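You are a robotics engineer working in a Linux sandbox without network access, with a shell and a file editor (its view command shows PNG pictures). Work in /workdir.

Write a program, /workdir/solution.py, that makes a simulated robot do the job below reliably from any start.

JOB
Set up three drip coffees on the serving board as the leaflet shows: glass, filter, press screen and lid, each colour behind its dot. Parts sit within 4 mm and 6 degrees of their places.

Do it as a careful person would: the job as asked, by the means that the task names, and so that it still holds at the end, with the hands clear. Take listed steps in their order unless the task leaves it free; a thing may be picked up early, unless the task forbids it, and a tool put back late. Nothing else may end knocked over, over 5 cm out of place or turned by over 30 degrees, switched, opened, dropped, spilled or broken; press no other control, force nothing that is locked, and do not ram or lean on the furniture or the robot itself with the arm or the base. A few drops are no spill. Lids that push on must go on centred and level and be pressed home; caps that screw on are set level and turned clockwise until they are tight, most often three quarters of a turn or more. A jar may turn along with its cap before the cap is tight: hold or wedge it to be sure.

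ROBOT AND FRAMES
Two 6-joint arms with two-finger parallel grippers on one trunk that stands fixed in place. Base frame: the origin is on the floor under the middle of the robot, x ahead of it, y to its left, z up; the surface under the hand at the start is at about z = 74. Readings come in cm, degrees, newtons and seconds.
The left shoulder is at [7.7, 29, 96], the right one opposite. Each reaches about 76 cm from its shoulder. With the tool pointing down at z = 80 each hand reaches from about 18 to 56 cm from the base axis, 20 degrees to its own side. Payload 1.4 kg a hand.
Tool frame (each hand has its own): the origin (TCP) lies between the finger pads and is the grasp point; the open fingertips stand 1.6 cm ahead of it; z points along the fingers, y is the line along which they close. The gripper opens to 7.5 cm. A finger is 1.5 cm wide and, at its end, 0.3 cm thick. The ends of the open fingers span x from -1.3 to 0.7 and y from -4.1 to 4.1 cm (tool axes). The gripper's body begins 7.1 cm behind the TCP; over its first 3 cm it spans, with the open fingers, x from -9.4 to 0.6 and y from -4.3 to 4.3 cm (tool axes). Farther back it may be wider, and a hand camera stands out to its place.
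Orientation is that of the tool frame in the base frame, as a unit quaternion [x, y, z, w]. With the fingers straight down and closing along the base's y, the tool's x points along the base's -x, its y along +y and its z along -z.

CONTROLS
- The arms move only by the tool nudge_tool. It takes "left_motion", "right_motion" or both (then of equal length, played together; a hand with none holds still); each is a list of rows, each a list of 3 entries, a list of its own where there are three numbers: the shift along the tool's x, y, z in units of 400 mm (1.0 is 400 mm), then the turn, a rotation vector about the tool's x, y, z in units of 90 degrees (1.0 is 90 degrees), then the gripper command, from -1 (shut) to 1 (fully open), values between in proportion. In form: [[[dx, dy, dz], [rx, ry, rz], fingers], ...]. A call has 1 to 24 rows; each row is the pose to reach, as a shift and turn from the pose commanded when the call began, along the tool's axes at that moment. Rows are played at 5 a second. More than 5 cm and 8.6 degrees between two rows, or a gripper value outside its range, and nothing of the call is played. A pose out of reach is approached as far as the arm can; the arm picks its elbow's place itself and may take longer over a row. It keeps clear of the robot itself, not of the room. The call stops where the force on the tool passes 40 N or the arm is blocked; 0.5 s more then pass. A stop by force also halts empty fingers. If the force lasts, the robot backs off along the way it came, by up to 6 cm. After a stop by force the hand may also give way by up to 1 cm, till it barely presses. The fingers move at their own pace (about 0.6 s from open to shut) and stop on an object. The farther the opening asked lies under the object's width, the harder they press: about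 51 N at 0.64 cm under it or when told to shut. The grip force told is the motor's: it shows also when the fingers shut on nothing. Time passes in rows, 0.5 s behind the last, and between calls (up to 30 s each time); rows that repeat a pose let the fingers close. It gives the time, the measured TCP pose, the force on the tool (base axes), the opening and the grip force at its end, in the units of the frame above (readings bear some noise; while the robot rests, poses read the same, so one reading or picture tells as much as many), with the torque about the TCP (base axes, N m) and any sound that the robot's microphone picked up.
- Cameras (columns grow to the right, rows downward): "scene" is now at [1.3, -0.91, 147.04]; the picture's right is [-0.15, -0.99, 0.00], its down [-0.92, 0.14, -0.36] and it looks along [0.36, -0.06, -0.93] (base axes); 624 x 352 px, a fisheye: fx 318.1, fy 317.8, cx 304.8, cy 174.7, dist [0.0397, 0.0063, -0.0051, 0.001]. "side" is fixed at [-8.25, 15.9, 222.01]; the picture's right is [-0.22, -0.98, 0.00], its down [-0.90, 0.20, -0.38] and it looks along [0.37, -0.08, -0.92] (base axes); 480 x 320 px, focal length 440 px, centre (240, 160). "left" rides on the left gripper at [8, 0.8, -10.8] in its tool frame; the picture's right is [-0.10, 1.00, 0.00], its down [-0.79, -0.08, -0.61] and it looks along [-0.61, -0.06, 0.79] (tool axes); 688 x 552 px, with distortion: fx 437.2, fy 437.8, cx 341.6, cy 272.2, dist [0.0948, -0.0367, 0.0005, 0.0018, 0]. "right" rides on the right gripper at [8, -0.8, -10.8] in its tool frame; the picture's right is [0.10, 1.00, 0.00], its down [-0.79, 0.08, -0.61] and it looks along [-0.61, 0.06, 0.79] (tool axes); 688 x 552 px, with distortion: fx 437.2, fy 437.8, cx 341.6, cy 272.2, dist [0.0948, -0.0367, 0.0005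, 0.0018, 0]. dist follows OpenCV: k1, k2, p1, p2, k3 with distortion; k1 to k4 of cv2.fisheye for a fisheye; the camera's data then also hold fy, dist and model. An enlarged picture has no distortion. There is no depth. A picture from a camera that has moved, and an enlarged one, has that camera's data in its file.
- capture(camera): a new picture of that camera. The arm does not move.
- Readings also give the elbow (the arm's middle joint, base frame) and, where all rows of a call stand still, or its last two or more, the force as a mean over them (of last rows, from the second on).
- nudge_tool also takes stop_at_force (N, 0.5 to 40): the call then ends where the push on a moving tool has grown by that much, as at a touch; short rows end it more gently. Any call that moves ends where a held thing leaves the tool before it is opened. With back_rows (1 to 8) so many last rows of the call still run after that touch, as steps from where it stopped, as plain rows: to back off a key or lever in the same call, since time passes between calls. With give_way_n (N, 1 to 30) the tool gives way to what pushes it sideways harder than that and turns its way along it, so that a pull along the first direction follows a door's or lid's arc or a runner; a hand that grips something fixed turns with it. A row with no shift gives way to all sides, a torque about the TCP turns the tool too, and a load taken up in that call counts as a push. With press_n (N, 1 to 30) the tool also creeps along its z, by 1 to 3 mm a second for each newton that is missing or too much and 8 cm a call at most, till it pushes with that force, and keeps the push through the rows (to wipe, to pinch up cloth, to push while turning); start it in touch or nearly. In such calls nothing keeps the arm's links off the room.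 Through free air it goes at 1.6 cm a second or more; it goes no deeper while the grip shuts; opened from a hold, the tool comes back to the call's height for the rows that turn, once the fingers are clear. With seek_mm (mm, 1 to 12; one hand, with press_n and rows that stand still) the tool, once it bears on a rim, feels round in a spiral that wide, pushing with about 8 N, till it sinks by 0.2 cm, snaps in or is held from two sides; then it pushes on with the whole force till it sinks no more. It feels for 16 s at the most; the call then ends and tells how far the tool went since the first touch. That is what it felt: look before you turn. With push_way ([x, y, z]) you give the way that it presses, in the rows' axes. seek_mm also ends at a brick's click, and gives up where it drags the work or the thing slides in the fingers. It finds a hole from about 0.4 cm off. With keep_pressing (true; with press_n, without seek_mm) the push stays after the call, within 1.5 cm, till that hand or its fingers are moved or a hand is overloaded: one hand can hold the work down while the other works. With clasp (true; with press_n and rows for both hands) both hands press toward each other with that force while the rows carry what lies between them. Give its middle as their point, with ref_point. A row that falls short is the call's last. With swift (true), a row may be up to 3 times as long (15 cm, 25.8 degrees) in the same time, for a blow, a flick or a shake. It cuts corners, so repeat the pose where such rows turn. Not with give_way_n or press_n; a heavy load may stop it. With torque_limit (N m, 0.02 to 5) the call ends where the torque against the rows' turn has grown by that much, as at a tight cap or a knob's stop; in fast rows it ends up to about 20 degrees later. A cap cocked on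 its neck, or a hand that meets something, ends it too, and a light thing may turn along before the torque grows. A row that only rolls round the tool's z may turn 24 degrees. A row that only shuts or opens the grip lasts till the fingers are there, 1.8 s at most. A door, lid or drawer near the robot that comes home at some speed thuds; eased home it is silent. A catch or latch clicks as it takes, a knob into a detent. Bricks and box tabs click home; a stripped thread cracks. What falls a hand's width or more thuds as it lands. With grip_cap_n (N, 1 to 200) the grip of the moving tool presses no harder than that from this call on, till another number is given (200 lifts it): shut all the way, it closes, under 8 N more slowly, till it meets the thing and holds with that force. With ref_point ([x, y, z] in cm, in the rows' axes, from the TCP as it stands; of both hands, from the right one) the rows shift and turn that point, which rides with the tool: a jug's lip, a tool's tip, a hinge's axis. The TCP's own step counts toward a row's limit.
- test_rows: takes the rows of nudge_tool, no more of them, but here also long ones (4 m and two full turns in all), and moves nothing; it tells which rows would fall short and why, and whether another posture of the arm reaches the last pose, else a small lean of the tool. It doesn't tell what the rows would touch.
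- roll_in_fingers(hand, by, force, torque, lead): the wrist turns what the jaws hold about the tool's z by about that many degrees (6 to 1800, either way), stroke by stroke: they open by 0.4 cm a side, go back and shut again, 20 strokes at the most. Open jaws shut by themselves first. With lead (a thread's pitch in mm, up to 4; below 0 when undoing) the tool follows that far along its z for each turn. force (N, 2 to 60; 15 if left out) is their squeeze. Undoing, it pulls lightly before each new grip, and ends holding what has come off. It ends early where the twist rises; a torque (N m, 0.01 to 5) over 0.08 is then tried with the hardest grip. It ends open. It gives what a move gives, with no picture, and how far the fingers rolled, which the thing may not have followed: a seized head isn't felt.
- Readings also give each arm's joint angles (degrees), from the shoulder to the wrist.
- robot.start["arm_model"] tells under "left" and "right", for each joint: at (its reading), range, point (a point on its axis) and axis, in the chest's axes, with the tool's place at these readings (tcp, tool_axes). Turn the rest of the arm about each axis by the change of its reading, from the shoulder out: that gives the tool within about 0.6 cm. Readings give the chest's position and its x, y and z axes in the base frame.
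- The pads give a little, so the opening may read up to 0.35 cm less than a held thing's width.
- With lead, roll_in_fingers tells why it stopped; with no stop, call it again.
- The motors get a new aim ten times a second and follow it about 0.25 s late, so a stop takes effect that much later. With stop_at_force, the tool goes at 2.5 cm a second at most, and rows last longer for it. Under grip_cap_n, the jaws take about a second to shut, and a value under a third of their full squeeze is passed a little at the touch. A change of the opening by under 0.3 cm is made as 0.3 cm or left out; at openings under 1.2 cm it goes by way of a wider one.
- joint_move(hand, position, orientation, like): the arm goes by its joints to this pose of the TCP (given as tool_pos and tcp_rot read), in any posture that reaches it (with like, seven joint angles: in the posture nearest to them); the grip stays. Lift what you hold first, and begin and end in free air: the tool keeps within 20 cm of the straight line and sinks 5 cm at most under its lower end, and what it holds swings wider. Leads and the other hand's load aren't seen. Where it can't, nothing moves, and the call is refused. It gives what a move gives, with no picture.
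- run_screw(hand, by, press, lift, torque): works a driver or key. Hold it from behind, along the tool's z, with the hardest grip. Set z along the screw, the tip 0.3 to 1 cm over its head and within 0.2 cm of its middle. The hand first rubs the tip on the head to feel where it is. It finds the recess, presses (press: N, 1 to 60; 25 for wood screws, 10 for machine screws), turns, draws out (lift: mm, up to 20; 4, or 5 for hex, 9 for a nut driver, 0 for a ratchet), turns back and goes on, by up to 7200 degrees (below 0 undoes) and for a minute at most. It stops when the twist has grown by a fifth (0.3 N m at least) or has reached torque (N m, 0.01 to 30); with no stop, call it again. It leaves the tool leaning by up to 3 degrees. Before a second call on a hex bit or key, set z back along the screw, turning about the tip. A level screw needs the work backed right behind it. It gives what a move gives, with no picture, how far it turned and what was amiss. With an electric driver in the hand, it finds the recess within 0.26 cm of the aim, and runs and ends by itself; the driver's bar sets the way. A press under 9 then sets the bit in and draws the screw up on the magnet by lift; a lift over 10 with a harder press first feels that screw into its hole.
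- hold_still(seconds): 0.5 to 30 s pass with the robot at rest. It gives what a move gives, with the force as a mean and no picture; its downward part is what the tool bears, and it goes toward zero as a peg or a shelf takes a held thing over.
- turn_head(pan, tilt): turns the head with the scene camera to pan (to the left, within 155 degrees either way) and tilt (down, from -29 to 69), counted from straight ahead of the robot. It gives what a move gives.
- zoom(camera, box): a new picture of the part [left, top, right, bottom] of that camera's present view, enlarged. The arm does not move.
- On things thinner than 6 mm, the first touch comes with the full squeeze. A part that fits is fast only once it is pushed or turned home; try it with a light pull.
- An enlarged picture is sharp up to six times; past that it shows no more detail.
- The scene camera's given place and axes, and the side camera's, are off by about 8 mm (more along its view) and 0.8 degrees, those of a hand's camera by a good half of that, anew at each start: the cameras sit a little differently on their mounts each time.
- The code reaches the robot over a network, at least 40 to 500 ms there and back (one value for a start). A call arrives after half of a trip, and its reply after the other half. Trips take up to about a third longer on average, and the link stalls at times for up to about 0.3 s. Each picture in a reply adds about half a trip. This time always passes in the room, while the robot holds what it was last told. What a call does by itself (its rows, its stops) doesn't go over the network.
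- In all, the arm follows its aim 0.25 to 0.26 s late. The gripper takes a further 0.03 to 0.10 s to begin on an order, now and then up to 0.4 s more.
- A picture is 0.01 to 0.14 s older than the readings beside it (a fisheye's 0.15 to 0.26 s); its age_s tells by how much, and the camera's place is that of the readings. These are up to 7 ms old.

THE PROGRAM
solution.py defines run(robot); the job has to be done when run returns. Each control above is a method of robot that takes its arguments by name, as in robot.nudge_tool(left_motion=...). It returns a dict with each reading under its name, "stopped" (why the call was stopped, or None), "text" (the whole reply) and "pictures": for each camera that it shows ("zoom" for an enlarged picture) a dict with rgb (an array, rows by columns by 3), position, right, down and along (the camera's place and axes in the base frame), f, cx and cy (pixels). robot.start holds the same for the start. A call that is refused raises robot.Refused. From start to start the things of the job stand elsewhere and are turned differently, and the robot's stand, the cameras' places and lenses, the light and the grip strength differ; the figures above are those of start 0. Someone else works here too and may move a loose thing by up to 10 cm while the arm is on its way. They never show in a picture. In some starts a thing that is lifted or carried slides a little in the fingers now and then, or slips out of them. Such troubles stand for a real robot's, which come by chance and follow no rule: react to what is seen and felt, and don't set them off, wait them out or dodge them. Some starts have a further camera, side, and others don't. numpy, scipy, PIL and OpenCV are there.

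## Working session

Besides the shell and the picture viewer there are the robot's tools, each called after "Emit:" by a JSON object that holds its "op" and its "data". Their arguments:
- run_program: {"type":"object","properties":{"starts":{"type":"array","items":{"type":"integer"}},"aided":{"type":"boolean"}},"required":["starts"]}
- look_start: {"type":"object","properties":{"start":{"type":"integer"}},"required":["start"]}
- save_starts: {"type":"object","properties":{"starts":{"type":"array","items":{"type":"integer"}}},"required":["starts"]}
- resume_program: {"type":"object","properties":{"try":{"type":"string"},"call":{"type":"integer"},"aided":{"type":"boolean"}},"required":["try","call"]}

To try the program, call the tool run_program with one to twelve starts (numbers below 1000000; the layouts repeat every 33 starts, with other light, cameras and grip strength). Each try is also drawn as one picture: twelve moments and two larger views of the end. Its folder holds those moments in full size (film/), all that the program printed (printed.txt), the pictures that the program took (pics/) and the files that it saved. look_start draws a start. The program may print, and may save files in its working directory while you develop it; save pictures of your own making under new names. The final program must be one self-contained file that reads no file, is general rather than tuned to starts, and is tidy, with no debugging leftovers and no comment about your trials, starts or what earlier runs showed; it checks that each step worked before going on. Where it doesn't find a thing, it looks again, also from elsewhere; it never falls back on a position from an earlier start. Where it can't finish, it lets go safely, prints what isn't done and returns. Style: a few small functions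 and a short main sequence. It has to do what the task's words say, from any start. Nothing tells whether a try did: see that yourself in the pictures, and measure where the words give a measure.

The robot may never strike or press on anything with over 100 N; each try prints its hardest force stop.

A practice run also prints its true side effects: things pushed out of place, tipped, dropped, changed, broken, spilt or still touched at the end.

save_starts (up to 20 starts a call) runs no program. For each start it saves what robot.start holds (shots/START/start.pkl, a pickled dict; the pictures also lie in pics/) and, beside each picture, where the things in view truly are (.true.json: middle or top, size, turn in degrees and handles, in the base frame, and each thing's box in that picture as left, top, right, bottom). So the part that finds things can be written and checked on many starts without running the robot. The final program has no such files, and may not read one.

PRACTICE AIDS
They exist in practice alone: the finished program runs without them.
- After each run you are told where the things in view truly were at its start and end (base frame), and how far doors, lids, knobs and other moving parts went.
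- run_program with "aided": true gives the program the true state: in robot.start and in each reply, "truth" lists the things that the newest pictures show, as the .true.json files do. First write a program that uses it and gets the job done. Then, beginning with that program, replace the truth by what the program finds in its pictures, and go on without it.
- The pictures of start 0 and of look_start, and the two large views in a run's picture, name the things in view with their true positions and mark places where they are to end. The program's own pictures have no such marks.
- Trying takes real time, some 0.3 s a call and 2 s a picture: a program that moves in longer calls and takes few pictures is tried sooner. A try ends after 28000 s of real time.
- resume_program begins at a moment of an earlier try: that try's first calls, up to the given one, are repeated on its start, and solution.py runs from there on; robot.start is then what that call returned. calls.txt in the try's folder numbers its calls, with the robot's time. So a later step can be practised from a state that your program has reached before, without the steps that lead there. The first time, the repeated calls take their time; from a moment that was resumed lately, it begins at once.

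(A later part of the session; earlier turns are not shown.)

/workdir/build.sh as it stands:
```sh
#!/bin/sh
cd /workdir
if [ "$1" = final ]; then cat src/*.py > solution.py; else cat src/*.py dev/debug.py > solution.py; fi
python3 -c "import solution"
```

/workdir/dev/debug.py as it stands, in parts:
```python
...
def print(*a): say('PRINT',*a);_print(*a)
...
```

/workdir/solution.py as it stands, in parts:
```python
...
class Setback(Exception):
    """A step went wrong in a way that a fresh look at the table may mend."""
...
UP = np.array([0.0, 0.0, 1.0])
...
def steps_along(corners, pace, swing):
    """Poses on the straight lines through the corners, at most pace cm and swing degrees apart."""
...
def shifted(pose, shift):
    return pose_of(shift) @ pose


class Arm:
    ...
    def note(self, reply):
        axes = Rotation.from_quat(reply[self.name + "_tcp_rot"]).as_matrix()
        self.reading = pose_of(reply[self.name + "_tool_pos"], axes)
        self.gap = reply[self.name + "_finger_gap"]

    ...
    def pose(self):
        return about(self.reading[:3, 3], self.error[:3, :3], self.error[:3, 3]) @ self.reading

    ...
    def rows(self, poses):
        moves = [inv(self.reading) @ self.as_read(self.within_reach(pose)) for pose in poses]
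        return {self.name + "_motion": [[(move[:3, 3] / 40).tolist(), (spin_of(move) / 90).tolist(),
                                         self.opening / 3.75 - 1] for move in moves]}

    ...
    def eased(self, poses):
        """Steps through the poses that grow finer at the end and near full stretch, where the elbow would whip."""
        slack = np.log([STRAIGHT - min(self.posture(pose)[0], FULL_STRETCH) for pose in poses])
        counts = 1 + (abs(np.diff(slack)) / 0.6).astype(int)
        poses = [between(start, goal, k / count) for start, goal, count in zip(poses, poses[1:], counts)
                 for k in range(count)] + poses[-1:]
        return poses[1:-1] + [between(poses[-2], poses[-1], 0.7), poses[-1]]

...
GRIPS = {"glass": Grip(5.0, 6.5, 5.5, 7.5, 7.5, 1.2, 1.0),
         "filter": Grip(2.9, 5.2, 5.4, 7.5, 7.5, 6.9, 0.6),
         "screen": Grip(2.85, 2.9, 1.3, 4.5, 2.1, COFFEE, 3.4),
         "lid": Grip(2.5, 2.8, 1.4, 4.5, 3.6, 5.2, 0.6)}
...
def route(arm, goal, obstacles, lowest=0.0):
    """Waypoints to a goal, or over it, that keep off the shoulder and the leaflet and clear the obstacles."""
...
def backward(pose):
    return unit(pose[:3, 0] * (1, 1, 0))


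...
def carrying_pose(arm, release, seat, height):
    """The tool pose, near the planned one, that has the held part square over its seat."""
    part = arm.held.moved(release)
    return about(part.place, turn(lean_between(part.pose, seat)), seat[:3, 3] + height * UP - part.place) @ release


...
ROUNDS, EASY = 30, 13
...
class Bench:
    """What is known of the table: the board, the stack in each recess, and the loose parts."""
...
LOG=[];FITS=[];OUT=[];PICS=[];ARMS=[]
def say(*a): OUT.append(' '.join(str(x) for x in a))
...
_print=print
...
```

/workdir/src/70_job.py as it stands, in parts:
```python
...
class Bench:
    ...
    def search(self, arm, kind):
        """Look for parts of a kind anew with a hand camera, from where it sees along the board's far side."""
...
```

```bash
cd /workdir; sed -n '222,258p' runs/055_start146/out.txt | cut -c1-170; sed -n '44,77p' runs/055_start146/out.txt | cut -c1-150
```

```text
TAKE left filter red [36.38 34.84 74.  ]  tilt 27 head 9
 94 t339 l rows 18 [33.04 34.33 84.89] F [1.8 1.4 0.2] gap 7.51 0.1   
      fit135 sight filter share 0.71 m 0.70 [ 0.93  0.7  -0.4 ] [-0.7 -3.5  0. ]
        err [-0.25 -0.88  0.04] [ 2.4 -0.3 -2.7] 
 96 t342 l rows 8 [36.07 35.73 79.02] F [ 0.  -0.4  4.3] gap 7.51 0.1   
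      fit136 sight filter share 0.76 m 0.75 [-0.03 -0.08  0.  ] [-0.2 -0.2 -0. ]
        err [-0.2  -0.81  0.04] [ 2.6 -0.1 -2.7] 
 98 t344 l rows 4 [36.01 35.61 77.59] F [-0.1 -0.7  1.6] gap 7.51 0.0   
        settle take 1 [ 0.04 -0.04  0.  ] 
 99 t347 l rows 5 [36.04 35.62 77.57] F [0.1 0.8 2. ] gap 5.3 20.7   
100 t349 l rows 3 [35.91 35.54 80.42] F [ 0.   0.2 -1.9] gap 5.27 18.9   
PUT [49.77  2.71 82.03] head -32
101 t353 l rows 16 [47.51  4.14 90.42] F [ 5.7 -4.5  0.1] gap 5.27 19.5   
      fit137 watch_hold filter share 0.14 m 0.13 [-0.02  0.06 -0.01] [-0.1  0.  -0.3]
      fit138 watch_hold filter share 0.15 m 0.14 [ 0.08 -0.05  0.03] [-0.1  0.7  0.4]
      fit139 watch_hold filter share 0.66 m 0.61 [ 1.56 -0.03  2.36] [ 0.4 -0.4 -0.2]
      fit140 sight glass share 0.55 m 0.55 [ 0.32 -0.27 -0.23] [-0.4 -1.5  0.2]
        err [ 0.1   0.12 -0.28] [ 2.2 -2.3 -3. ] 
103 t356 l rows 3 [49.48  2.66 90.27] F [-9.3  5.9 -2.9] gap 5.27 19.9   
      fit141 watch_hold filter share 0.66 m 0.66 [-0.    0.    0.01] [-0.  0.  0.]
      fit142 sight glass share 0.46 m 0.44 [-0.27  0.3   0.32] [-0.1  0.5  0.1]
        err [ 0.23 -0.21 -0.6 ] [ 2.3 -2.8 -3.1] 
105 t358 l rows 2 [49.34  2.98 90.52] F [ 4.  -2.6 -0.5] gap 5.27 19.3   
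      fit143 watch_hold filter share 0.68 m 0.68 [-0.  0.  0.] [-0. -0.  0.]
      fit144 sight glass share 0.48 m 0.46 [0.07 0.21 0.21] [0.8 1.2 0.3]
        err [-0.16 -0.22 -0.81] [ 1.5 -4.1 -3.3] 
107 t360 l rows 2 [49.72  3.02 91.06] F [ 3.8 -1.1  0.4] gap 5.27 18.6   
      fit145 watch_hold filter share 0.66 m 0.66 [ 0. -0.  0.] [ 0.  0. -0.]
      fit146 sight glass share 0.51 m 0.49 [ 0.14 -0.09 -0.25] [-1.  -1.2 -0.1]
        err [ 0.03 -0.39 -0.56] [ 2.5 -2.9 -3.3] 
109 t363 l rows 2 [49.42  3.3  90.55] F [ 4.  -3.6  0. ] gap 5.27 19.4   
      fit147 watch_hold filter share 0.66 m 0.66 [-0. -0.  0.] [-0. -0.  0.]
      fit148 sight glass share 0.47 m 0.44 [0.02 0.05 0.1 ] [ 0.8  1.5 -0.1]
        err [-0.39 -0.24 -0.67] [ 1.7 -4.4 -3.1] 
111 t365 l rows 2 [49.99  3.03 90.84] F [-4.7  2.2 -1.8] gap 5.27 20.0   
PRINT Looking again: the filter cannot be lined up.
      fit149 watch_hold filter share 0.65 m 0.65 [ 0.  0. -0.] [ 0.  0. -0.]
 20 t182 r rows 24 [47.52 -5.26 88.11] F [-7.7 -4.1 -1.2] gap 7.51 0.0   
 21 t184 r rows 4 [49.49 -2.25 87.4 ] F [-10.7  -6.2  -2. ] gap 7.51 0.1   
      fit38 <genexpr> glass share 0.19 m 0.17 [-1.23 -0.39 -2.9 ] [0.4 4.7 3.6]
      fit39 <genexpr> glass share 0.21 m 0.19 [-1.34 -1.33 -1.91] [1.1 1.4 3.8]
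      fit40 <genexpr> glass share 0.29 m 0.25 [ 1.13 -1.91 -2.01] [-7.5  6.3 -0.7]
      fit41 <genexpr> glass share 0.20 m 0.18 [-1.44  0.12 -0.89] [-7.8  3.8 -0.8]
      fit42 <genexpr> glass share 0.29 m 0.28 [ 0.29 -1.4   0.37] [-3.2  2.7  5.5]
      fit43 <genexpr> glass share 0.67 m 0.67 [ 0.05 -0.57 -0.23] [-2.1 -0.6 -0.4]
      fit44 <genexpr> glass share 0.50 m 0.46 [ 0.35 -1.15 -0.88] [-8.2 -5.  -8.8]
      fit45 <genexpr> glass share 0.24 m 0.21 [ 1.37 -0.03 -0.58] [-6.7 -5.3 -3.2]
      fit46 <genexpr> glass share 0.30 m 0.22 [-1.58 -3.85 -0.87] [-11.1  -8.5   4. ]
      fit47 <genexpr> glass share 0.29 m 0.24 [-1.81 -2.04 -2.16] [-4.7 -7.9 -0.8]
      fit48 <genexpr> glass share 0.19 m 0.17 [-1.31 -1.37 -1.94] [-1.  -2.2  1.3]
EXAMINE glass 70 to -88 -> 70 to -89
TAKE right glass  [49.35  4.75 77.41] FALLEN 70 to -89 tilt 20 head 91
 24 t190 r rows 2 [49.17 -2.1  87.23] F [6.2 3.7 0.6] gap 7.51 0.1   
      fit49 sight glass share 0.69 m 0.68 [ 0.03 -0.59 -0.16] [-2.2  2.3 -0.9]
        err [-0.33  0.21 -0.09] [ 2.2 -2.3  0.9] 
 26 t194 r rows 9 [49.66  0.53 80.91] F [0.  0.4 0.9] gap 7.51 0.0   
      fit50 sight glass share 0.59 m 0.59 [-0.13 -0.03  0.02] [ 0.2 -0.  -0.2]
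        err [-0.19  0.25 -0.1 ] [ 2.  -2.3  1.1] 
 28 t196 r rows 4 [49.44  0.6  79.36] F [ 1.5 -0.4  0.2] gap 7.51 0.0   
 29 t197 r rows 2 [49.59  0.69 79.55] F [-5.1 -2.8 -0.2] gap 7.51 0.0   
        settle take 2 [ 0.01 -0.03 -0.04] 
 30 t200 r rows 5 [49.61  0.73 79.53] F [4.8 2.2 0.9] gap 5.3 21.1   
 31 t202 r rows 4 [49.49  0.49 82.35] F [-0.4  0.1 -2.2] gap 5.27 18.1   
SETDOWN [ 33.68 -13.44  74.49] lean 10 tilt 40 head -60 y -150
 32 t204 r rows 4 [48.73 -0.   86.4 ] F [ 1.5 -0.2 -0.8] gap 5.27 18.0   
 33 t207 r rows 15 [ 33.66 -13.33  82.9 ] F [ 1.1  1.5 -0.7] gap 5.27 17.6   
 34 t210 r rows 7 [ 33.92 -13.91  79.6 ] F [-0.2  1.4  3.3] gap 5.27 18.2   
 35 t212 r rows 5 [ 33.93 -13.89  79.62] F [0.8 0.3 0.4] gap 7.45 0.0   
 36 t214 r rows 4 [ 33.86 -13.8   83.55] F [ 0.  -0.7 -1.2] gap 7.45 0.1   
 37 t219 r rows 24 [ 30.18 -30.19  93.93] F [-1.3  1.  -0.6] gap 7.45 0.1   
 38 t222 r rows 10 [ 22.01 -47.79  97.9 ] F [-1.9  2.6 -2.4] gap 7.45 0.1   
```

```bash
cd /workdir; cat > tmp/g3.py <<'E'
import re,glob,numpy as np,collections
C=collections.Counter();N=collections.Counter()
def vec(l): return np.array([float(x) for x in re.search(r'\[([^\]]*)\]',l).group(1).split()])
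for d in sorted(glob.glob('runs/04[67]_*')+glob.glob('runs/050_*')):
    L=[l for l in open(d+'/out.txt') if l.startswith(('TAKE','PUT','SETDOWN'))]
    J=[(a.split()[2],vec(a)[:2],vec(b)[:2],b[:3]) for a,b in zip(L,L[1:]) if a[:4]=='TAKE' and b[:4]!='TAKE']
    for i,(k,a,b,w) in enumerate(J):
        rest=[(kk,p) for kk,p,_,_ in J[i+1:] if np.linalg.norm(p-a)>2 and np.linalg.norm(p-b)>2]
        u=b-a;hit=set()
        for kk,p in rest:
            t=np.clip((p-a)@u/(u@u),0,1)
            if np.linalg.norm(a+t*u-p)<5.5: hit.add(kk)
        N[k]+=1
        for kk in hit: C[k,kk]+=1
print(N,C)
E
python3 tmp/g3.py; grep -h "held thing left" runs/0*/out.txt | grep -v PRINT | sed 's/; the comm.*//' | cut -c1-130 | sort | uniq | head -40
```

```text
Counter({'filter': 113, 'glass': 109, 'lid': 107, 'screen': 106}) Counter({('screen', 'screen'): 11, ('filter', 'filter'): 10, ('glass', 'glass'): 9, ('lid', 'lid'): 2})
 41 t80 l rows 12 [52.39 21.68 85.86] F [ 1.4 -1.6  1.9] gap 2.8 0.2 stopped in row 6 (left hand): the held thing left the tool
 43 t71 l rows 12 [52.52 21.75 85.66] F [ 1.2 -0.1  1.5] gap 3.68 0.0 stopped in row 6 (left hand): the held thing left the tool
 64 t109 l rows 8 [55.36 12.25 85.95] F [ 2.7 -1.   0. ] gap 2.05 0.1 stopped in row 5 (left hand): the held thing left the tool
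 65 t115 l rows 7 [50.22 34.01 87.56] F [-1.  -0.5  0.1] gap 3.33 0.0 stopped in row 4 (left hand): the held thing left the tool
1687 t1529 r rows 8 [32.25 12.36 81.85] F [-1.4 -2.9  0.4] gap 0.0 20.3 stopped in row 8 (right hand): the held thing left the too
171 t265 r rows 14 [ 37.52 -25.46  86.69] F [-1.4  0.   0.6] gap 0.0 40.8 stopped in row 5 (right hand): the held thing left the t
182 t356 r rows 13 [41.33 -6.17 85.78] F [-3.1 -2.1 -2.6] gap 3.1 0.1 stopped in row 6 (right hand): the held thing left the tool
185 t301 r rows 4 [ 60.5  -21.06  82.55] F [ 3.3 -0.1  0.3] gap 0.0 38.4 stopped in row 4 (right hand): the held thing left the to
204 t374 l rows 14 [41.68  4.21 86.73] F [-0.6 -0.1  0.3] gap 0.0 39.2 stopped in row 5 (left hand): the held thing left the tool
218 t409 l rows 12 [51.38 17.51 94.89] F [-0.9  0.2 -1.6] gap 0.0 38.7 stopped in row 11 (left hand): the held thing left the tool
317 t508 l rows 4 [49.64  3.23 92.38] F [ 0.   0.2 -0.4] gap 0.0 32.1 stopped in row 4 (left hand): the held thing left the tool
```

```bash
cd /workdir; cat dev/collect.py dev/stop.py; cat > dev/drop3.py <<'E'

# ---- practice: let go of glasses and filters on the way, recover, and stop before the screens
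_put2=put;DROPS=[];RNG=None;ROUNDS=60;DROP_SEED=2;SET=[]
class Enough(Exception): pass
def put(arm,seat,release,base,things):
    global RNG
    if RNG is None: RNG=np.random.default_rng(int(abs(arm.robot.start['left_tool_pos'][0])*1000)+DROP_SEED)
    if DROPS.count(arm.held.kind)<3:
        hover=GRIPS[arm.held.kind].dip+3.5
        poses=arm.eased([arm.pose]+steps_along([arm.pose,*route(arm,shifted(carrying_pose(arm,release,seat,hover),2*backward(release)),things)],4,7))
        k=int(RNG.integers(min(3,len(poses)-1),min(len(poses),23)));rows=arm.rows(poses[:k+2]);R=rows[arm.name+'_motion']
        for r in R[k-1:]: r[2]=1.0
        arm.note(arm.robot.nudge_tool(**rows));DROPS.append(arm.held.kind);say('PRINT DROP',arm.held.kind,k,len(poses),arm.pose[:3,3])
        arm.held=None;arm.opening=7.5
        raise Setback('D'+DROPS[-1][0])
    return _put2(arm,seat,release,base,things)
_work=Bench.work
def work(self):
    if min(map(len,self.stacks))>=2: raise Enough()
    _work(self)
Bench.work=work
_rb=Bench.read_board
def read_board(self,views):
    _rb(self,views);tr=[e.get('truth') for e in LOG[-3:]]
    SET.append(dict(pics=[v.picture['id'] for v in views],poses=[v.pose.copy() for v in views],board=self.board.pose.copy(),truth=tr,call=LOG[-1]['n']))
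    odd={(t['name'].split()[-1],*t['centre']) for x in tr for t in x or [] if t['name'].split()[-1] in('glass','filter') and t['centre'][2] not in(77.8,79.0,76.9,85.0)}
    say('TRUTH',odd);pickle.dump(SET,open('set.pkl','wb'))
Bench.read_board=read_board
def print(*a): say('PRINT',*a)
_run3=_run
def _run(robot):
    try: _run3(robot);_print('GAVE UP',DROPS)
    except Enough: _print('recovered',len(DROPS))
E
./build.sh; cat dev/drop3.py >> solution.py; python3 -c "import solution"
```

```text
# ---- practice: drop every part on its way, then picture the table
def _run(P):
    rng=np.random.default_rng(int(abs(P.start['left_tool_pos'][0])*1000)+7)
    bench=Bench(P);bench.clear_hands();bench.survey()
    for kind in ORDER:
        for part in sorted([p for p in bench.loose if p.kind==kind],key=lambda p:p.place[0]):
            try:
                plans=bench.plans(part,part.pose)
                if not plans: continue
                plan=min(plans,key=lambda p:p.cost);arm=plan.arm;bench.make_way(arm)
                take(arm,part,plan.grasp,bench.things);bench.loose.remove(part)
                way=unit((bench.board.place+[rng.uniform(-22,4),rng.uniform(-8,8),0]-part.place)*(1,1,0))
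                k=int(rng.integers(2,5));h=rng.uniform(2,6)+(4 if kind=='filter' else 0)
                poses=[shifted(arm.pose,way*2.6*max(i-1,0)+UP*h*min(i/3,1)) for i in range(1,k+4)]
                rows=arm.rows(poses)
                for r in rows[arm.name+'_motion'][k:]: r[2]=1.0
                arm.note(P.nudge_tool(**rows));arm.held=None;arm.opening=7.5
                rise(arm,5)
            except (Setback,P.Refused) as e:
                _print(e)
                for arm in bench.arms: arm.held=None;arm.set_fingers(7.5)
    bench.clear_hands();S=[]
    for pan in (0,14):
        views=bench.head.views(pan,[(50,y,76) for y in (0,38,-38)],105)
        try: bench.read_board(views)
        except Setback: continue
        S.append(dict(pics=[v.picture['id'] for v in views],poses=[v.pose for v in views],board=bench.board.pose,truth=[e.get('truth') for e in LOG[-3:]]))
    pickle.dump(S,open('set.pkl','wb'))

# ---- practice: end once a righted part has been placed
class Enough(BaseException): pass
RIGHTED=[];_sd2=set_down;_take2=take
def set_down(arm,place,*a):
    p=_sd2(arm,place,*a);RIGHTED.append(p);return p
def take(arm,part,*a):
    if not part.fallen and any(norm((part.place-p.place)[:2])<7 and p.kind==part.kind for p in RIGHTED): _print('STANDS at',part.place);raise Enough()
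    return _take2(arm,part,*a)
_run2=_run
def _run(P):
    try: _run2(P)
    except Enough: pass
LEAST_SHARE['board']=0.3
```

Emit:
{"op": "run_program", "data": {"starts": [0,2,4,6,8,10,11,13,14,16,17,18], "aided": true}}

```text
start 0: the program ran to its end; ended at 1134 s after 312 calls; force stops 0; side effects: none; picture: runs/056_start0/film.png
truly, at the start (base frame, cm): coffee glass middle [36.7, 24.5, 77.8], turned -119.0 degrees; coffee filter middle [35.4, 45.9, 76.9], turned -73.0 degrees; press screen middle [36.7, -19.1, 75.6], turned -100.0 degrees; filter lid middle [35.6, -41.8, 75.4], turned -109.0 degrees; coffee glass middle [51.3, 23.3, 77.8], turned -103.0 degrees; coffee filter middle [48.8, 34.5, 76.9], turned 29.0 degrees; press screen middle [52.2, -19.3, 75.6], turned -115.0 degrees; filter lid middle [47.3, -28.7, 75.4], turned -28.0 degrees; coffee glass middle [38.0, 35.3, 77.8], turned -88.0 degrees; coffee filter middle [62.2, 49.6, 76.9], turned -113.0 degrees; press screen middle [37.4, -29.6, 75.6], turned -26.0 degrees; filter lid middle [47.8, -46.4, 75.4], turned -99.0 degrees; serving board middle [48.7, 2.0, 75.1], turned -90.0 degrees
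truly, at the end (base frame, cm): coffee glass middle [27.5, 0.4, 76.6], turned -143.0 degrees; coffee filter middle [35.4, 45.9, 76.9], turned -73.0 degrees; press screen middle [36.6, -19.1, 75.6], turned -100.0 degrees; filter lid middle [35.6, -41.8, 75.4], turned -109.0 degrees; coffee glass middle [49.7, 12.5, 79.0], turned -162.0 degrees; coffee filter middle [48.8, 34.5, 76.9], turned 29.0 degrees; press screen middle [52.2, -19.3, 75.6], turned -115.0 degrees; filter lid middle [47.3, -28.7, 75.4], turned -28.0 degrees; coffee glass middle [49.7, -8.7, 79.0], turned -175.0 degrees; coffee filter middle [62.2, 49.6, 76.9], turned -113.0 degrees; press screen middle [37.4, -29.6, 75.6], turned -26.0 degrees; filter lid middle [47.8, -46.4, 75.4], turned -99.0 degrees
GAVE UP ['glass', 'glass', 'glass']
calls 312 pics 116 cpu 580

start 2: the program ran to its end; ended at 715 s after 193 calls; force stops 0; side effects: none; picture: runs/056_start2/film.png
truly, at the start (base frame, cm): coffee glass middle [44.0, 24.8, 77.8], turned -98.0 degrees; coffee filter middle [44.9, 45.7, 76.9], turned -93.0 degrees; press screen middle [35.6, -18.2, 75.6], turned -126.0 degrees; filter lid middle [43.7, -39.1, 75.4], turned -70.0 degrees; coffee glass middle [60.6, 22.6, 77.8], turned -115.0 degrees; coffee filter middle [55.4, 36.1, 76.9], turned -91.0 degrees; press screen middle [65.7, -18.1, 75.6], turned -116.0 degrees; filter lid middle [44.8, -22.6, 75.4], turned -102.0 degrees; coffee glass middle [33.7, 33.1, 77.8], turned -74.0 degrees; coffee filter middle [66.6, 42.1, 76.9], turned -102.0 degrees; press screen middle [32.1, -29.9, 75.6], turned -77.0 degrees; filter lid middle [67.3, -36.2, 75.4], turned -100.0 degrees
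truly, at the end (base frame, cm): coffee glass middle [49.6, -8.7, 79.0], turned -132.0 degrees; coffee filter middle [44.9, 45.7, 76.9], turned -93.0 degrees; press screen middle [35.6, -18.2, 75.6], turned -126.0 degrees; filter lid middle [43.7, -39.1, 75.4], turned -70.0 degrees; coffee glass middle [49.6, 1.9, 79.0], turned -140.0 degrees; coffee filter middle [55.4, 36.1, 76.9], turned -91.0 degrees; press screen middle [65.7, -18.1, 75.6], turned -116.0 degrees; filter lid middle [44.8, -22.6, 75.4], turned -102.0 degrees; coffee glass middle [18.4, 15.1, 76.6], turned -29.0 degrees; coffee filter middle [66.6, 42.1, 76.9], turned -102.0 degrees; press screen middle [32.1, -29.9, 75.6], turned -77.0 degrees; filter lid middle [67.3, -36.2, 75.4], turned -100.0 degrees
GAVE UP ['glass', 'glass', 'glass']
calls 193 pics 75 cpu 320

start 4: the program ran to its end; ended at 948 s after 359 calls; force stops 0; side effects: none; picture: runs/056_start4/film.png
truly, at the start (base frame, cm): coffee glass middle [31.4, 21.2, 77.8], turned -108.0 degrees; coffee filter middle [45.6, 45.0, 76.9], turned -98.0 degrees; press screen middle [32.8, -20.9, 75.6], turned -94.0 degrees; filter lid middle [45.3, -28.3, 75.4], turned -69.0 degrees; coffee glass middle [47.8, 22.9, 77.8], turned -73.0 degrees; coffee filter middle [53.6, 33.9, 76.9], turned -98.0 degrees; press screen middle [61.1, -16.8, 75.6], turned 112.0 degrees; filter lid middle [67.8, -28.5, 75.4], turned -80.0 degrees; coffee glass middle [38.8, 32.0, 77.8], turned -72.0 degrees; coffee filter middle [65.7, 44.8, 76.9], turned -80.0 degrees; press screen middle [36.9, -29.9, 75.6], turned -72.0 degrees; filter lid middle [45.1, -38.3, 75.4], turned -86.0 degrees; serving board middle [48.7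, 2.0, 75.1], turned -90.0 degrees
truly, at the end (base frame, cm): coffee glass middle [49.7, -8.4, 79.0], turned -133.0 degrees; coffee filter middle [49.7, 12.4, 85.0], turned -160.0 degrees; press screen middle [32.8, -20.9, 75.6], turned -94.0 degrees; filter lid middle [45.3, -28.3, 75.4], turned -69.0 degrees; coffee glass middle [49.8, 12.4, 79.0], turned -85.0 degrees; coffee filter middle [49.5, 1.9, 85.0], turned 154.0 degrees; press screen middle [61.1, -16.8, 75.6], turned 112.0 degrees; filter lid middle [67.8, -28.5, 75.4], turned -80.0 degrees; coffee glass middle [49.6, 1.9, 79.0], turned -109.0 degrees; coffee filter middle [49.8, -8.5, 85.0], turned 143.0 degrees; press screen middle [36.9, -29.9, 75.6], turned -72.0 degrees; filter lid middle [45.1, -38.3, 75.4], turned -86.0 degrees
recovered 6
calls 359 pics 121 cpu 408

start 6: the program ran to its end; ended at 1277 s after 464 calls; force stops 0; side effects: none; picture: runs/056_start6/film.png
truly, at the start (base frame, cm): coffee glass middle [36.2, 12.2, 77.8], turned -109.0 degrees; coffee filter middle [39.4, 35.6, 76.9], turned -99.0 degrees; press screen middle [36.6, -11.5, 75.6], turned -119.0 degrees; filter lid middle [34.5, -46.2, 75.4], turned -122.0 degrees; coffee glass middle [50.4, 18.5, 77.8], turned 142.0 degrees; coffee filter middle [58.6, 30.3, 76.9], turned -22.0 degrees; press screen middle [62.2, -29.3, 75.6], turned -75.0 degrees; filter lid middle [45.3, -37.8, 75.4], turned -100.0 degrees; coffee glass middle [34.0, 22.1, 77.8], turned -56.0 degrees; coffee filter middle [53.4, 44.5, 76.9], turned -121.0 degrees; press screen middle [44.4, -23.8, 75.6], turned -126.0 degrees; filter lid middle [53.7, -48.8, 75.4], turned -127.0 degrees; serving board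 middle [48.7, -3.0, 75.1], turned -90.0 degrees
truly, at the end (base frame, cm): coffee glass middle [49.9, 7.7, 79.0], turned -43.0 degrees; coffee filter middle [39.4, 35.6, 76.9], turned -99.0 degrees; press screen middle [36.5, -11.5, 75.6], turned -120.0 degrees; filter lid middle [34.5, -46.2, 75.4], turned -122.0 degrees; coffee glass middle [49.8, -13.6, 79.0], turned 90.0 degrees; coffee filter middle [49.6, 1.4, 79.1], turned -61.0 degrees; press screen middle [62.2, -29.3, 75.6], turned -75.0 degrees; filter lid middle [45.3, -37.8, 75.4], turned -100.0 degrees; coffee glass middle [33.8, 0.5, 76.6], turned -142.0 degrees; coffee filter middle [50.7, 16.1, 77.3], turned 77.0 degrees; press screen middle [44.4, -23.8, 75.6], turned -126.0 degrees; filter lid middle [53.7, -48.8, 75.4], turned -127.0 degrees
GAVE UP ['glass', 'glass', 'glass', 'filter', 'filter']
calls 464 pics 132 cpu 670

start 8: the program ran to its end; ended at 773 s after 246 calls; force stops 0; side effects: none; picture: runs/056_start8/film.png
truly, at the start (base frame, cm): coffee glass middle [32.9, 16.0, 77.8], turned -114.0 degrees; coffee filter middle [42.5, 37.8, 76.9], turned -53.0 degrees; press screen middle [37.3, -20.7, 75.6], turned -67.0 degrees; filter lid middle [46.6, -37.7, 75.4], turned -91.0 degrees; coffee glass middle [53.8, 23.9, 77.8], turned -63.0 degrees; coffee filter middle [54.5, 34.3, 76.9], turned 179.0 degrees; press screen middle [53.8, -20.7, 75.6], turned 53.0 degrees; filter lid middle [55.3, -30.1, 75.4], turned -89.0 degrees; coffee glass middle [39.7, 25.8, 77.8], turned -111.0 degrees; coffee filter middle [70.7, 37.7, 76.9], turned -28.0 degrees; press screen middle [40.5, -28.8, 75.6], turned -57.0 degrees; filter lid middle [52.4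, -46.1, 75.4], turned -119.0 degrees; serving board middle [48.7, 2.0, 75.1], turned -90.0 degrees
truly, at the end (base frame, cm): coffee glass middle [49.7, -8.4, 79.0], turned -151.0 degrees; coffee filter middle [45.5, 20.9, 77.8], turned -8.0 degrees; press screen middle [37.3, -20.7, 75.6], turned -67.0 degrees; filter lid middle [46.6, -37.7, 75.4], turned -91.0 degrees; coffee glass middle [49.7, 1.9, 79.0], turned -85.0 degrees; coffee filter middle [49.1, 7.0, 84.2], turned 159.0 degrees; press screen middle [53.8, -20.7, 75.6], turned 53.0 degrees; filter lid middle [55.3, -30.1, 75.4], turned -89.0 degrees; coffee glass middle [49.6, 12.5, 79.0], turned -105.0 degrees; coffee filter middle [19.1, 27.6, 77.3], turned 71.0 degrees; press screen middle [40.5, -28.8, 75.6], turned -57.0 degrees; filter lid middle [52.4, -46.1, 75.4], turned -119.0 degrees
GAVE UP ['glass', 'glass', 'glass', 'filter', 'filter', 'filter']
calls 246 pics 92 cpu 352

start 10: the program ran to its end; ended at 978 s after 271 calls; force stops 0; side effects: none; picture: runs/056_start10/film.png
truly, at the start (base frame, cm): coffee glass middle [41.9, 14.6, 77.8], turned 135.0 degrees; coffee filter middle [33.1, 29.1, 76.9], turned -94.0 degrees; press screen middle [37.0, -23.6, 75.6], turned -81.0 degrees; filter lid middle [45.1, -47.6, 75.4], turned -71.0 degrees; coffee glass middle [57.5, 12.8, 77.8], turned -170.0 degrees; coffee filter middle [55.1, 23.9, 76.9], turned -180.0 degrees; press screen middle [49.4, -28.5, 75.6], turned 125.0 degrees; filter lid middle [62.1, -41.6, 75.4], turned -126.0 degrees; coffee glass middle [45.7, 24.6, 77.8], turned -86.0 degrees; coffee filter middle [67.7, 30.9, 76.9], turned -83.0 degrees; press screen middle [32.3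, -36.4, 75.6], turned 160.0 degrees; filter lid middle [63.3, -53.8, 75.4], turned -110.0 degrees; serving board middle [48.7, -8.0, 75.1], turned -90.0 degrees
truly, at the end (base frame, cm): coffee glass middle [51.0, -24.3, 79.0], turned 171.0 degrees; coffee filter middle [33.1, 29.1, 76.9], turned -94.0 degrees; press screen middle [37.0, -23.6, 75.6], turned -81.0 degrees; filter lid middle [45.1, -47.6, 75.4], turned -71.0 degrees; coffee glass middle [35.8, -4.5, 76.6], turned -53.0 degrees; coffee filter middle [55.1, 23.9, 76.9], turned -180.0 degrees; press screen middle [49.4, -31.9, 75.6], turned 111.0 degrees; filter lid middle [62.1, -41.6, 75.4], turned -126.0 degrees; coffee glass middle [50.5, -13.7, 79.0], turned -70.0 degrees; coffee filter middle [67.7, 30.9, 76.9], turned -83.0 degrees; press screen middle [32.3, -36.4, 75.6], turned 160.0 degrees; filter lid middle [63.3, -53.8, 75.4], turned -110.0 degrees
GAVE UP ['glass', 'glass', 'glass']
calls 271 pics 96 cpu 477

start 11: the program ran to its end; ended at 750 s after 231 calls; force stops 0; side effects: none; picture: runs/056_start11/film.png
truly, at the start (base frame, cm): coffee glass middle [46.4, 24.0, 77.8], turned -102.0 degrees; coffee filter middle [34.0, 46.2, 76.9], turned -66.0 degrees; press screen middle [32.8, -11.8, 75.6], turned -76.0 degrees; filter lid middle [42.3, -42.5, 75.4], turned 0.0 degrees; coffee glass middle [59.8, 21.3, 77.8], turned -76.0 degrees; coffee filter middle [59.2, 33.0, 76.9], turned -59.0 degrees; press screen middle [46.3, -21.8, 75.6], turned 67.0 degrees; filter lid middle [55.1, -23.7, 75.4], turned 108.0 degrees; coffee glass middle [45.2, 32.7, 77.8], turned -84.0 degrees; coffee filter middle [52.1, 47.1, 76.9], turned -62.0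 degrees; press screen middle [42.0, -31.7, 75.6], turned -54.0 degrees; filter lid middle [53.8, -39.6, 75.4], turned -97.0 degrees; serving board middle [48.7, 2.0, 75.1], turned -90.0 degrees; leaflet middle [73.3, -9.2, 87.3], turned -94.0 degrees
truly, at the end (base frame, cm): coffee glass middle [49.8, 12.5, 79.0], turned -154.0 degrees; coffee filter middle [34.0, 46.2, 76.9], turned -66.0 degrees; press screen middle [32.8, -11.8, 75.6], turned -76.0 degrees; filter lid middle [42.3, -42.5, 75.4], turned 0.0 degrees; coffee glass middle [49.8, -8.7, 79.0], turned -110.0 degrees; coffee filter middle [59.2, 33.0, 76.9], turned -59.0 degrees; press screen middle [46.3, -21.8, 75.6], turned 67.0 degrees; filter lid middle [55.1, -23.7, 75.4], turned 108.0 degrees; coffee glass middle [18.8, 8.4, 76.6], turned 143.0 degrees; coffee filter middle [52.1, 47.1, 76.9], turned -62.0 degrees; press screen middle [42.0, -31.7, 75.6], turned -54.0 degrees; filter lid middle [53.8, -39.6, 75.4], turned -97.0 degrees
GAVE UP ['glass', 'glass', 'glass']
calls 231 pics 81 cpu 388

start 13: the program ran to its end; ended at 498 s after 153 calls; force stops 0; side effects: none; picture: runs/056_start13/film.png
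truly, at the start (base frame, cm): coffee glass middle [42.5, 15.2, 77.8], turned -106.0 degrees; coffee filter middle [35.5, 38.6, 76.9], turned 21.0 degrees; press screen middle [43.7, -31.7, 75.6], turned -83.0 degrees; filter lid middle [32.7, -43.3, 75.4], turned -95.0 degrees; coffee glass middle [55.4, 13.8, 77.8], turned -73.0 degrees; coffee filter middle [65.5, 23.9, 76.9], turned -70.0 degrees; press screen middle [59.6, -24.4, 75.6], turned 176.0 degrees; filter lid middle [49.1, -40.8, 75.4], turned -65.0 degrees; coffee glass middle [39.7, 23.5, 77.8], turned -94.0 degrees; coffee filter middle [61.9, 35.5, 76.9], turned -74.0 degrees; press screen middle [50.9, -31.2, 75.6], turned -110.0 degrees; filter lid middle [66.8, -46.3, 75.4], turned -90.0 degrees
truly, at the end (base frame, cm): coffee glass middle [46.9, -15.3, 80.0], turned -89.0 degrees; coffee filter middle [35.5, 38.6, 76.9], turned 21.0 degrees; press screen middle [43.7, -31.7, 75.6], turned -83.0 degrees; filter lid middle [32.7, -43.3, 75.4], turned -95.0 degrees; coffee glass middle [54.8, 12.8, 77.8], turned -72.0 degrees; coffee filter middle [65.5, 23.9, 76.9], turned -70.0 degrees; press screen middle [59.6, -24.4, 75.6], turned 176.0 degrees; filter lid middle [49.1, -40.8, 75.4], turned -65.0 degrees; coffee glass middle [42.6, 17.8, 76.6], turned -166.0 degrees; coffee filter middle [61.9, 35.5, 76.9], turned -74.0 degrees; press screen middle [50.9, -31.2, 75.6], turned -110.0 degrees; filter lid middle [66.8, -46.3, 75.4], turned -90.0 degrees
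GAVE UP ['glass', 'glass', 'glass']
calls 153 pics 53 cpu 208

start 14: the program ran to its end; ended at 1274 s after 426 calls; force stops 0; side effects: none; picture: runs/056_start14/film.png
truly, at the start (base frame, cm): coffee glass middle [31.0, 12.1, 77.8], turned -6.0 degrees; coffee filter middle [36.7, 35.7, 76.9], turned -51.0 degrees; press screen middle [41.2, -31.4, 75.6], turned -90.0 degrees; filter lid middle [45.5, -40.0, 75.4], turned -108.0 degrees; coffee glass middle [56.8, 14.7, 77.8], turned -68.0 degrees; coffee filter middle [52.1, 26.1, 76.9], turned -100.0 degrees; press screen middle [58.7, -28.6, 75.6], turned -72.0 degrees; filter lid middle [67.8, -32.8, 75.4], turned -86.0 degrees; coffee glass middle [38.7, 21.5, 77.8], turned -58.0 degrees; coffee filter middle [65.6, 31.4, 76.9], turned -94.0 degrees; press screen middle [48.7, -29.7, 75.6], turned -83.0 degrees; filter lid middle [48.7, -54.9, 75.4], turned -56.0 degrees; serving board middle [48.7, -8.0, 75.1], turned -90.0 degrees
truly, at the end (base frame, cm): coffee glass middle [49.6, 2.6, 79.0], turned 104.0 degrees; coffee filter middle [49.5, 2.6, 85.0], turned -91.0 degrees; press screen middle [41.2, -31.4, 75.6], turned -90.0 degrees; filter lid middle [45.5, -40.0, 75.4], turned -108.0 degrees; coffee glass middle [49.7, -8.0, 79.0], turned -88.0 degrees; coffee filter middle [50.2, 10.9, 77.5], turned -122.0 degrees; press screen middle [58.7, -28.6, 75.6], turned -72.0 degrees; filter lid middle [67.8, -32.8, 75.4], turned -86.0 degrees; coffee glass middle [49.9, -18.5, 79.0], turned -146.0 degrees; coffee filter middle [49.8, -18.6, 85.0], turned -169.0 degrees; press screen middle [48.7, -29.7, 75.6], turned -83.0 degrees; filter lid middle [48.7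, -54.9, 75.4], turned -56.0 degrees
GAVE UP ['glass', 'glass', 'glass', 'filter', 'filter', 'filter']
calls 426 pics 148 cpu 600

start 16: the program ran to its end; ended at 976 s after 317 calls; force stops 0; side effects: none; picture: runs/056_start16/film.png
truly, at the start (base frame, cm): coffee glass middle [39.2, 15.0, 77.8], turned -74.0 degrees; coffee filter middle [33.7, 28.0, 76.9], turned -107.0 degrees; press screen middle [46.0, -31.9, 75.6], turned -72.0 degrees; filter lid middle [42.3, -50.1, 75.4], turned -89.0 degrees; coffee glass middle [54.4, 14.4, 77.8], turned -116.0 degrees; coffee filter middle [66.4, 18.8, 76.9], turned -64.0 degrees; press screen middle [61.0, -18.6, 75.6], turned -56.0 degrees; filter lid middle [51.3, -40.1, 75.4], turned -107.0 degrees; coffee glass middle [45.4, 24.7, 77.8], turned -65.0 degrees; coffee filter middle [66.8, 35.8, 76.9], turned 46.0 degrees; press screen middle [34.4, -31.2, 75.6], turned -69.0 degrees; filter lid middle [53.7, -55.1, 75.4], turned -111.0 degrees; serving board middle [48.7, -8.0, 75.1], turned -90.0 degrees
truly, at the end (base frame, cm): coffee glass middle [49.9, -7.9, 79.0], turned -95.0 degrees; coffee filter middle [43.8, 10.6, 77.9], turned -124.0 degrees; press screen middle [46.0, -31.9, 75.6], turned -72.0 degrees; filter lid middle [42.3, -50.1, 75.4], turned -89.0 degrees; coffee glass middle [49.7, -18.3, 79.0], turned 162.0 degrees; coffee filter middle [58.1, 6.4, 77.5], turned -104.0 degrees; press screen middle [61.0, -18.6, 75.6], turned -56.0 degrees; filter lid middle [51.3, -40.1, 75.4], turned -107.0 degrees; coffee glass middle [49.8, 2.6, 79.0], turned 116.0 degrees; coffee filter middle [52.8, 11.9, 77.4], turned 21.0 degrees; press screen middle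 [34.4, -31.2, 75.6], turned -69.0 degrees; filter lid middle [53.7, -55.1, 75.4], turned -111.0 degrees
GAVE UP ['glass', 'glass', 'glass', 'filter', 'filter', 'filter']
calls 317 pics 109 cpu 478

start 17: the program ran to its end; ended at 665 s after 232 calls; force stops 0; side effects: none; picture: runs/056_start17/film.png
truly, at the start (base frame, cm): coffee glass middle [39.7, 16.0, 77.8], turned -29.0 degrees; coffee filter middle [39.2, 43.3, 76.9], turned -89.0 degrees; press screen middle [36.7, -3.1, 75.6], turned -94.0 degrees; filter lid middle [46.7, -29.0, 75.4], turned -108.0 degrees; coffee glass middle [49.5, 28.5, 77.8], turned -87.0 degrees; coffee filter middle [70.6, 37.4, 76.9], turned -111.0 degrees; press screen middle [49.2, -14.3, 75.6], turned -68.0 degrees; filter lid middle [64.9, -27.1, 75.4], turned -72.0 degrees; coffee glass middle [50.7, 38.2, 77.8], turned -94.0 degrees; coffee filter middle [68.9, 53.2, 76.9], turned -120.0 degrees; press screen middle [58.4, -16.3, 75.6], turned -62.0 degrees; filter lid middle [67.8, -37.3, 75.4], turned -63.0 degrees
truly, at the end (base frame, cm): coffee glass middle [54.8, -3.4, 79.0], turned -49.0 degrees; coffee filter middle [44.2, 30.5, 76.9], turned -115.0 degrees; press screen middle [36.7, -3.1, 75.6], turned -94.0 degrees; filter lid middle [46.7, -29.0, 75.4], turned -108.0 degrees; coffee glass middle [54.7, 6.9, 79.0], turned -115.0 degrees; coffee filter middle [38.1, 35.0, 77.3], turned 130.0 degrees; press screen middle [49.2, -14.3, 75.6], turned -68.0 degrees; filter lid middle [64.9, -27.1, 75.4], turned -72.0 degrees; coffee glass middle [54.7, 17.4, 79.0], turned -119.0 degrees; coffee filter middle [68.9, 53.2, 76.9], turned -120.0 degrees; press screen middle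 [58.4, -16.3, 75.6], turned -62.0 degrees; filter lid middle [67.8, -37.3, 75.4], turned -63.0 degrees
GAVE UP ['glass', 'glass', 'glass', 'filter', 'filter', 'filter']
calls 232 pics 77 cpu 270

start 18: the program ran to its end; ended at 1151 s after 413 calls; force stops 0; side effects: phin filter0 on the floor; picture: runs/056_start18/film.png
truly, at the start (base frame, cm): coffee glass middle [45.1, 19.2, 77.8], turned -123.0 degrees; coffee filter middle [50.4, 33.3, 76.9], turned -103.0 degrees; press screen middle [38.4, -14.2, 75.6], turned -76.0 degrees; filter lid middle [47.1, -46.4, 75.4], turned -58.0 degrees; coffee glass middle [59.0, 19.7, 77.8], turned 170.0 degrees; coffee filter middle [63.8, 30.7, 76.9], turned -85.0 degrees; press screen middle [58.5, -25.7, 75.6], turned 112.0 degrees; filter lid middle [55.8, -35.3, 75.4], turned -91.0 degrees; coffee glass middle [40.4, 31.5, 77.8], turned 163.0 degrees; coffee filter middle [52.4, 44.9, 76.9], turned -62.0 degrees; press screen middle [48.7, -33.2, 75.6], turned -93.0 degrees; filter lid middle [69.5, -40.1, 75.4], turned -73.0 degrees
truly, at the end (base frame, cm): coffee glass middle [54.9, 7.5, 79.0], turned -108.0 degrees; coffee filter middle [0.8, 32.6, 3.3], turned -108.0 degrees; press screen middle [38.4, -14.2, 75.6], turned -76.0 degrees; filter lid middle [47.1, -46.4, 75.4], turned -58.0 degrees; coffee glass middle [54.8, -3.2, 79.0], turned 123.0 degrees; coffee filter middle [54.7, -3.1, 85.0], turned -99.0 degrees; press screen middle [58.5, -25.7, 75.6], turned 112.0 degrees; filter lid middle [55.8, -35.3, 75.4], turned -91.0 degrees; coffee glass middle [54.9, -13.5, 79.0], turned 88.0 degrees; coffee filter middle [54.7, -13.6, 85.0], turned -148.0 degrees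; press screen middle [48.7, -33.2, 75.6], turned -93.0 degrees; filter lid middle [69.5, -40.1, 75.4], turned -73.0 degrees
GAVE UP ['glass', 'glass', 'glass', 'filter', 'filter', 'filter']
calls 413 pics 142 cpu 530
```

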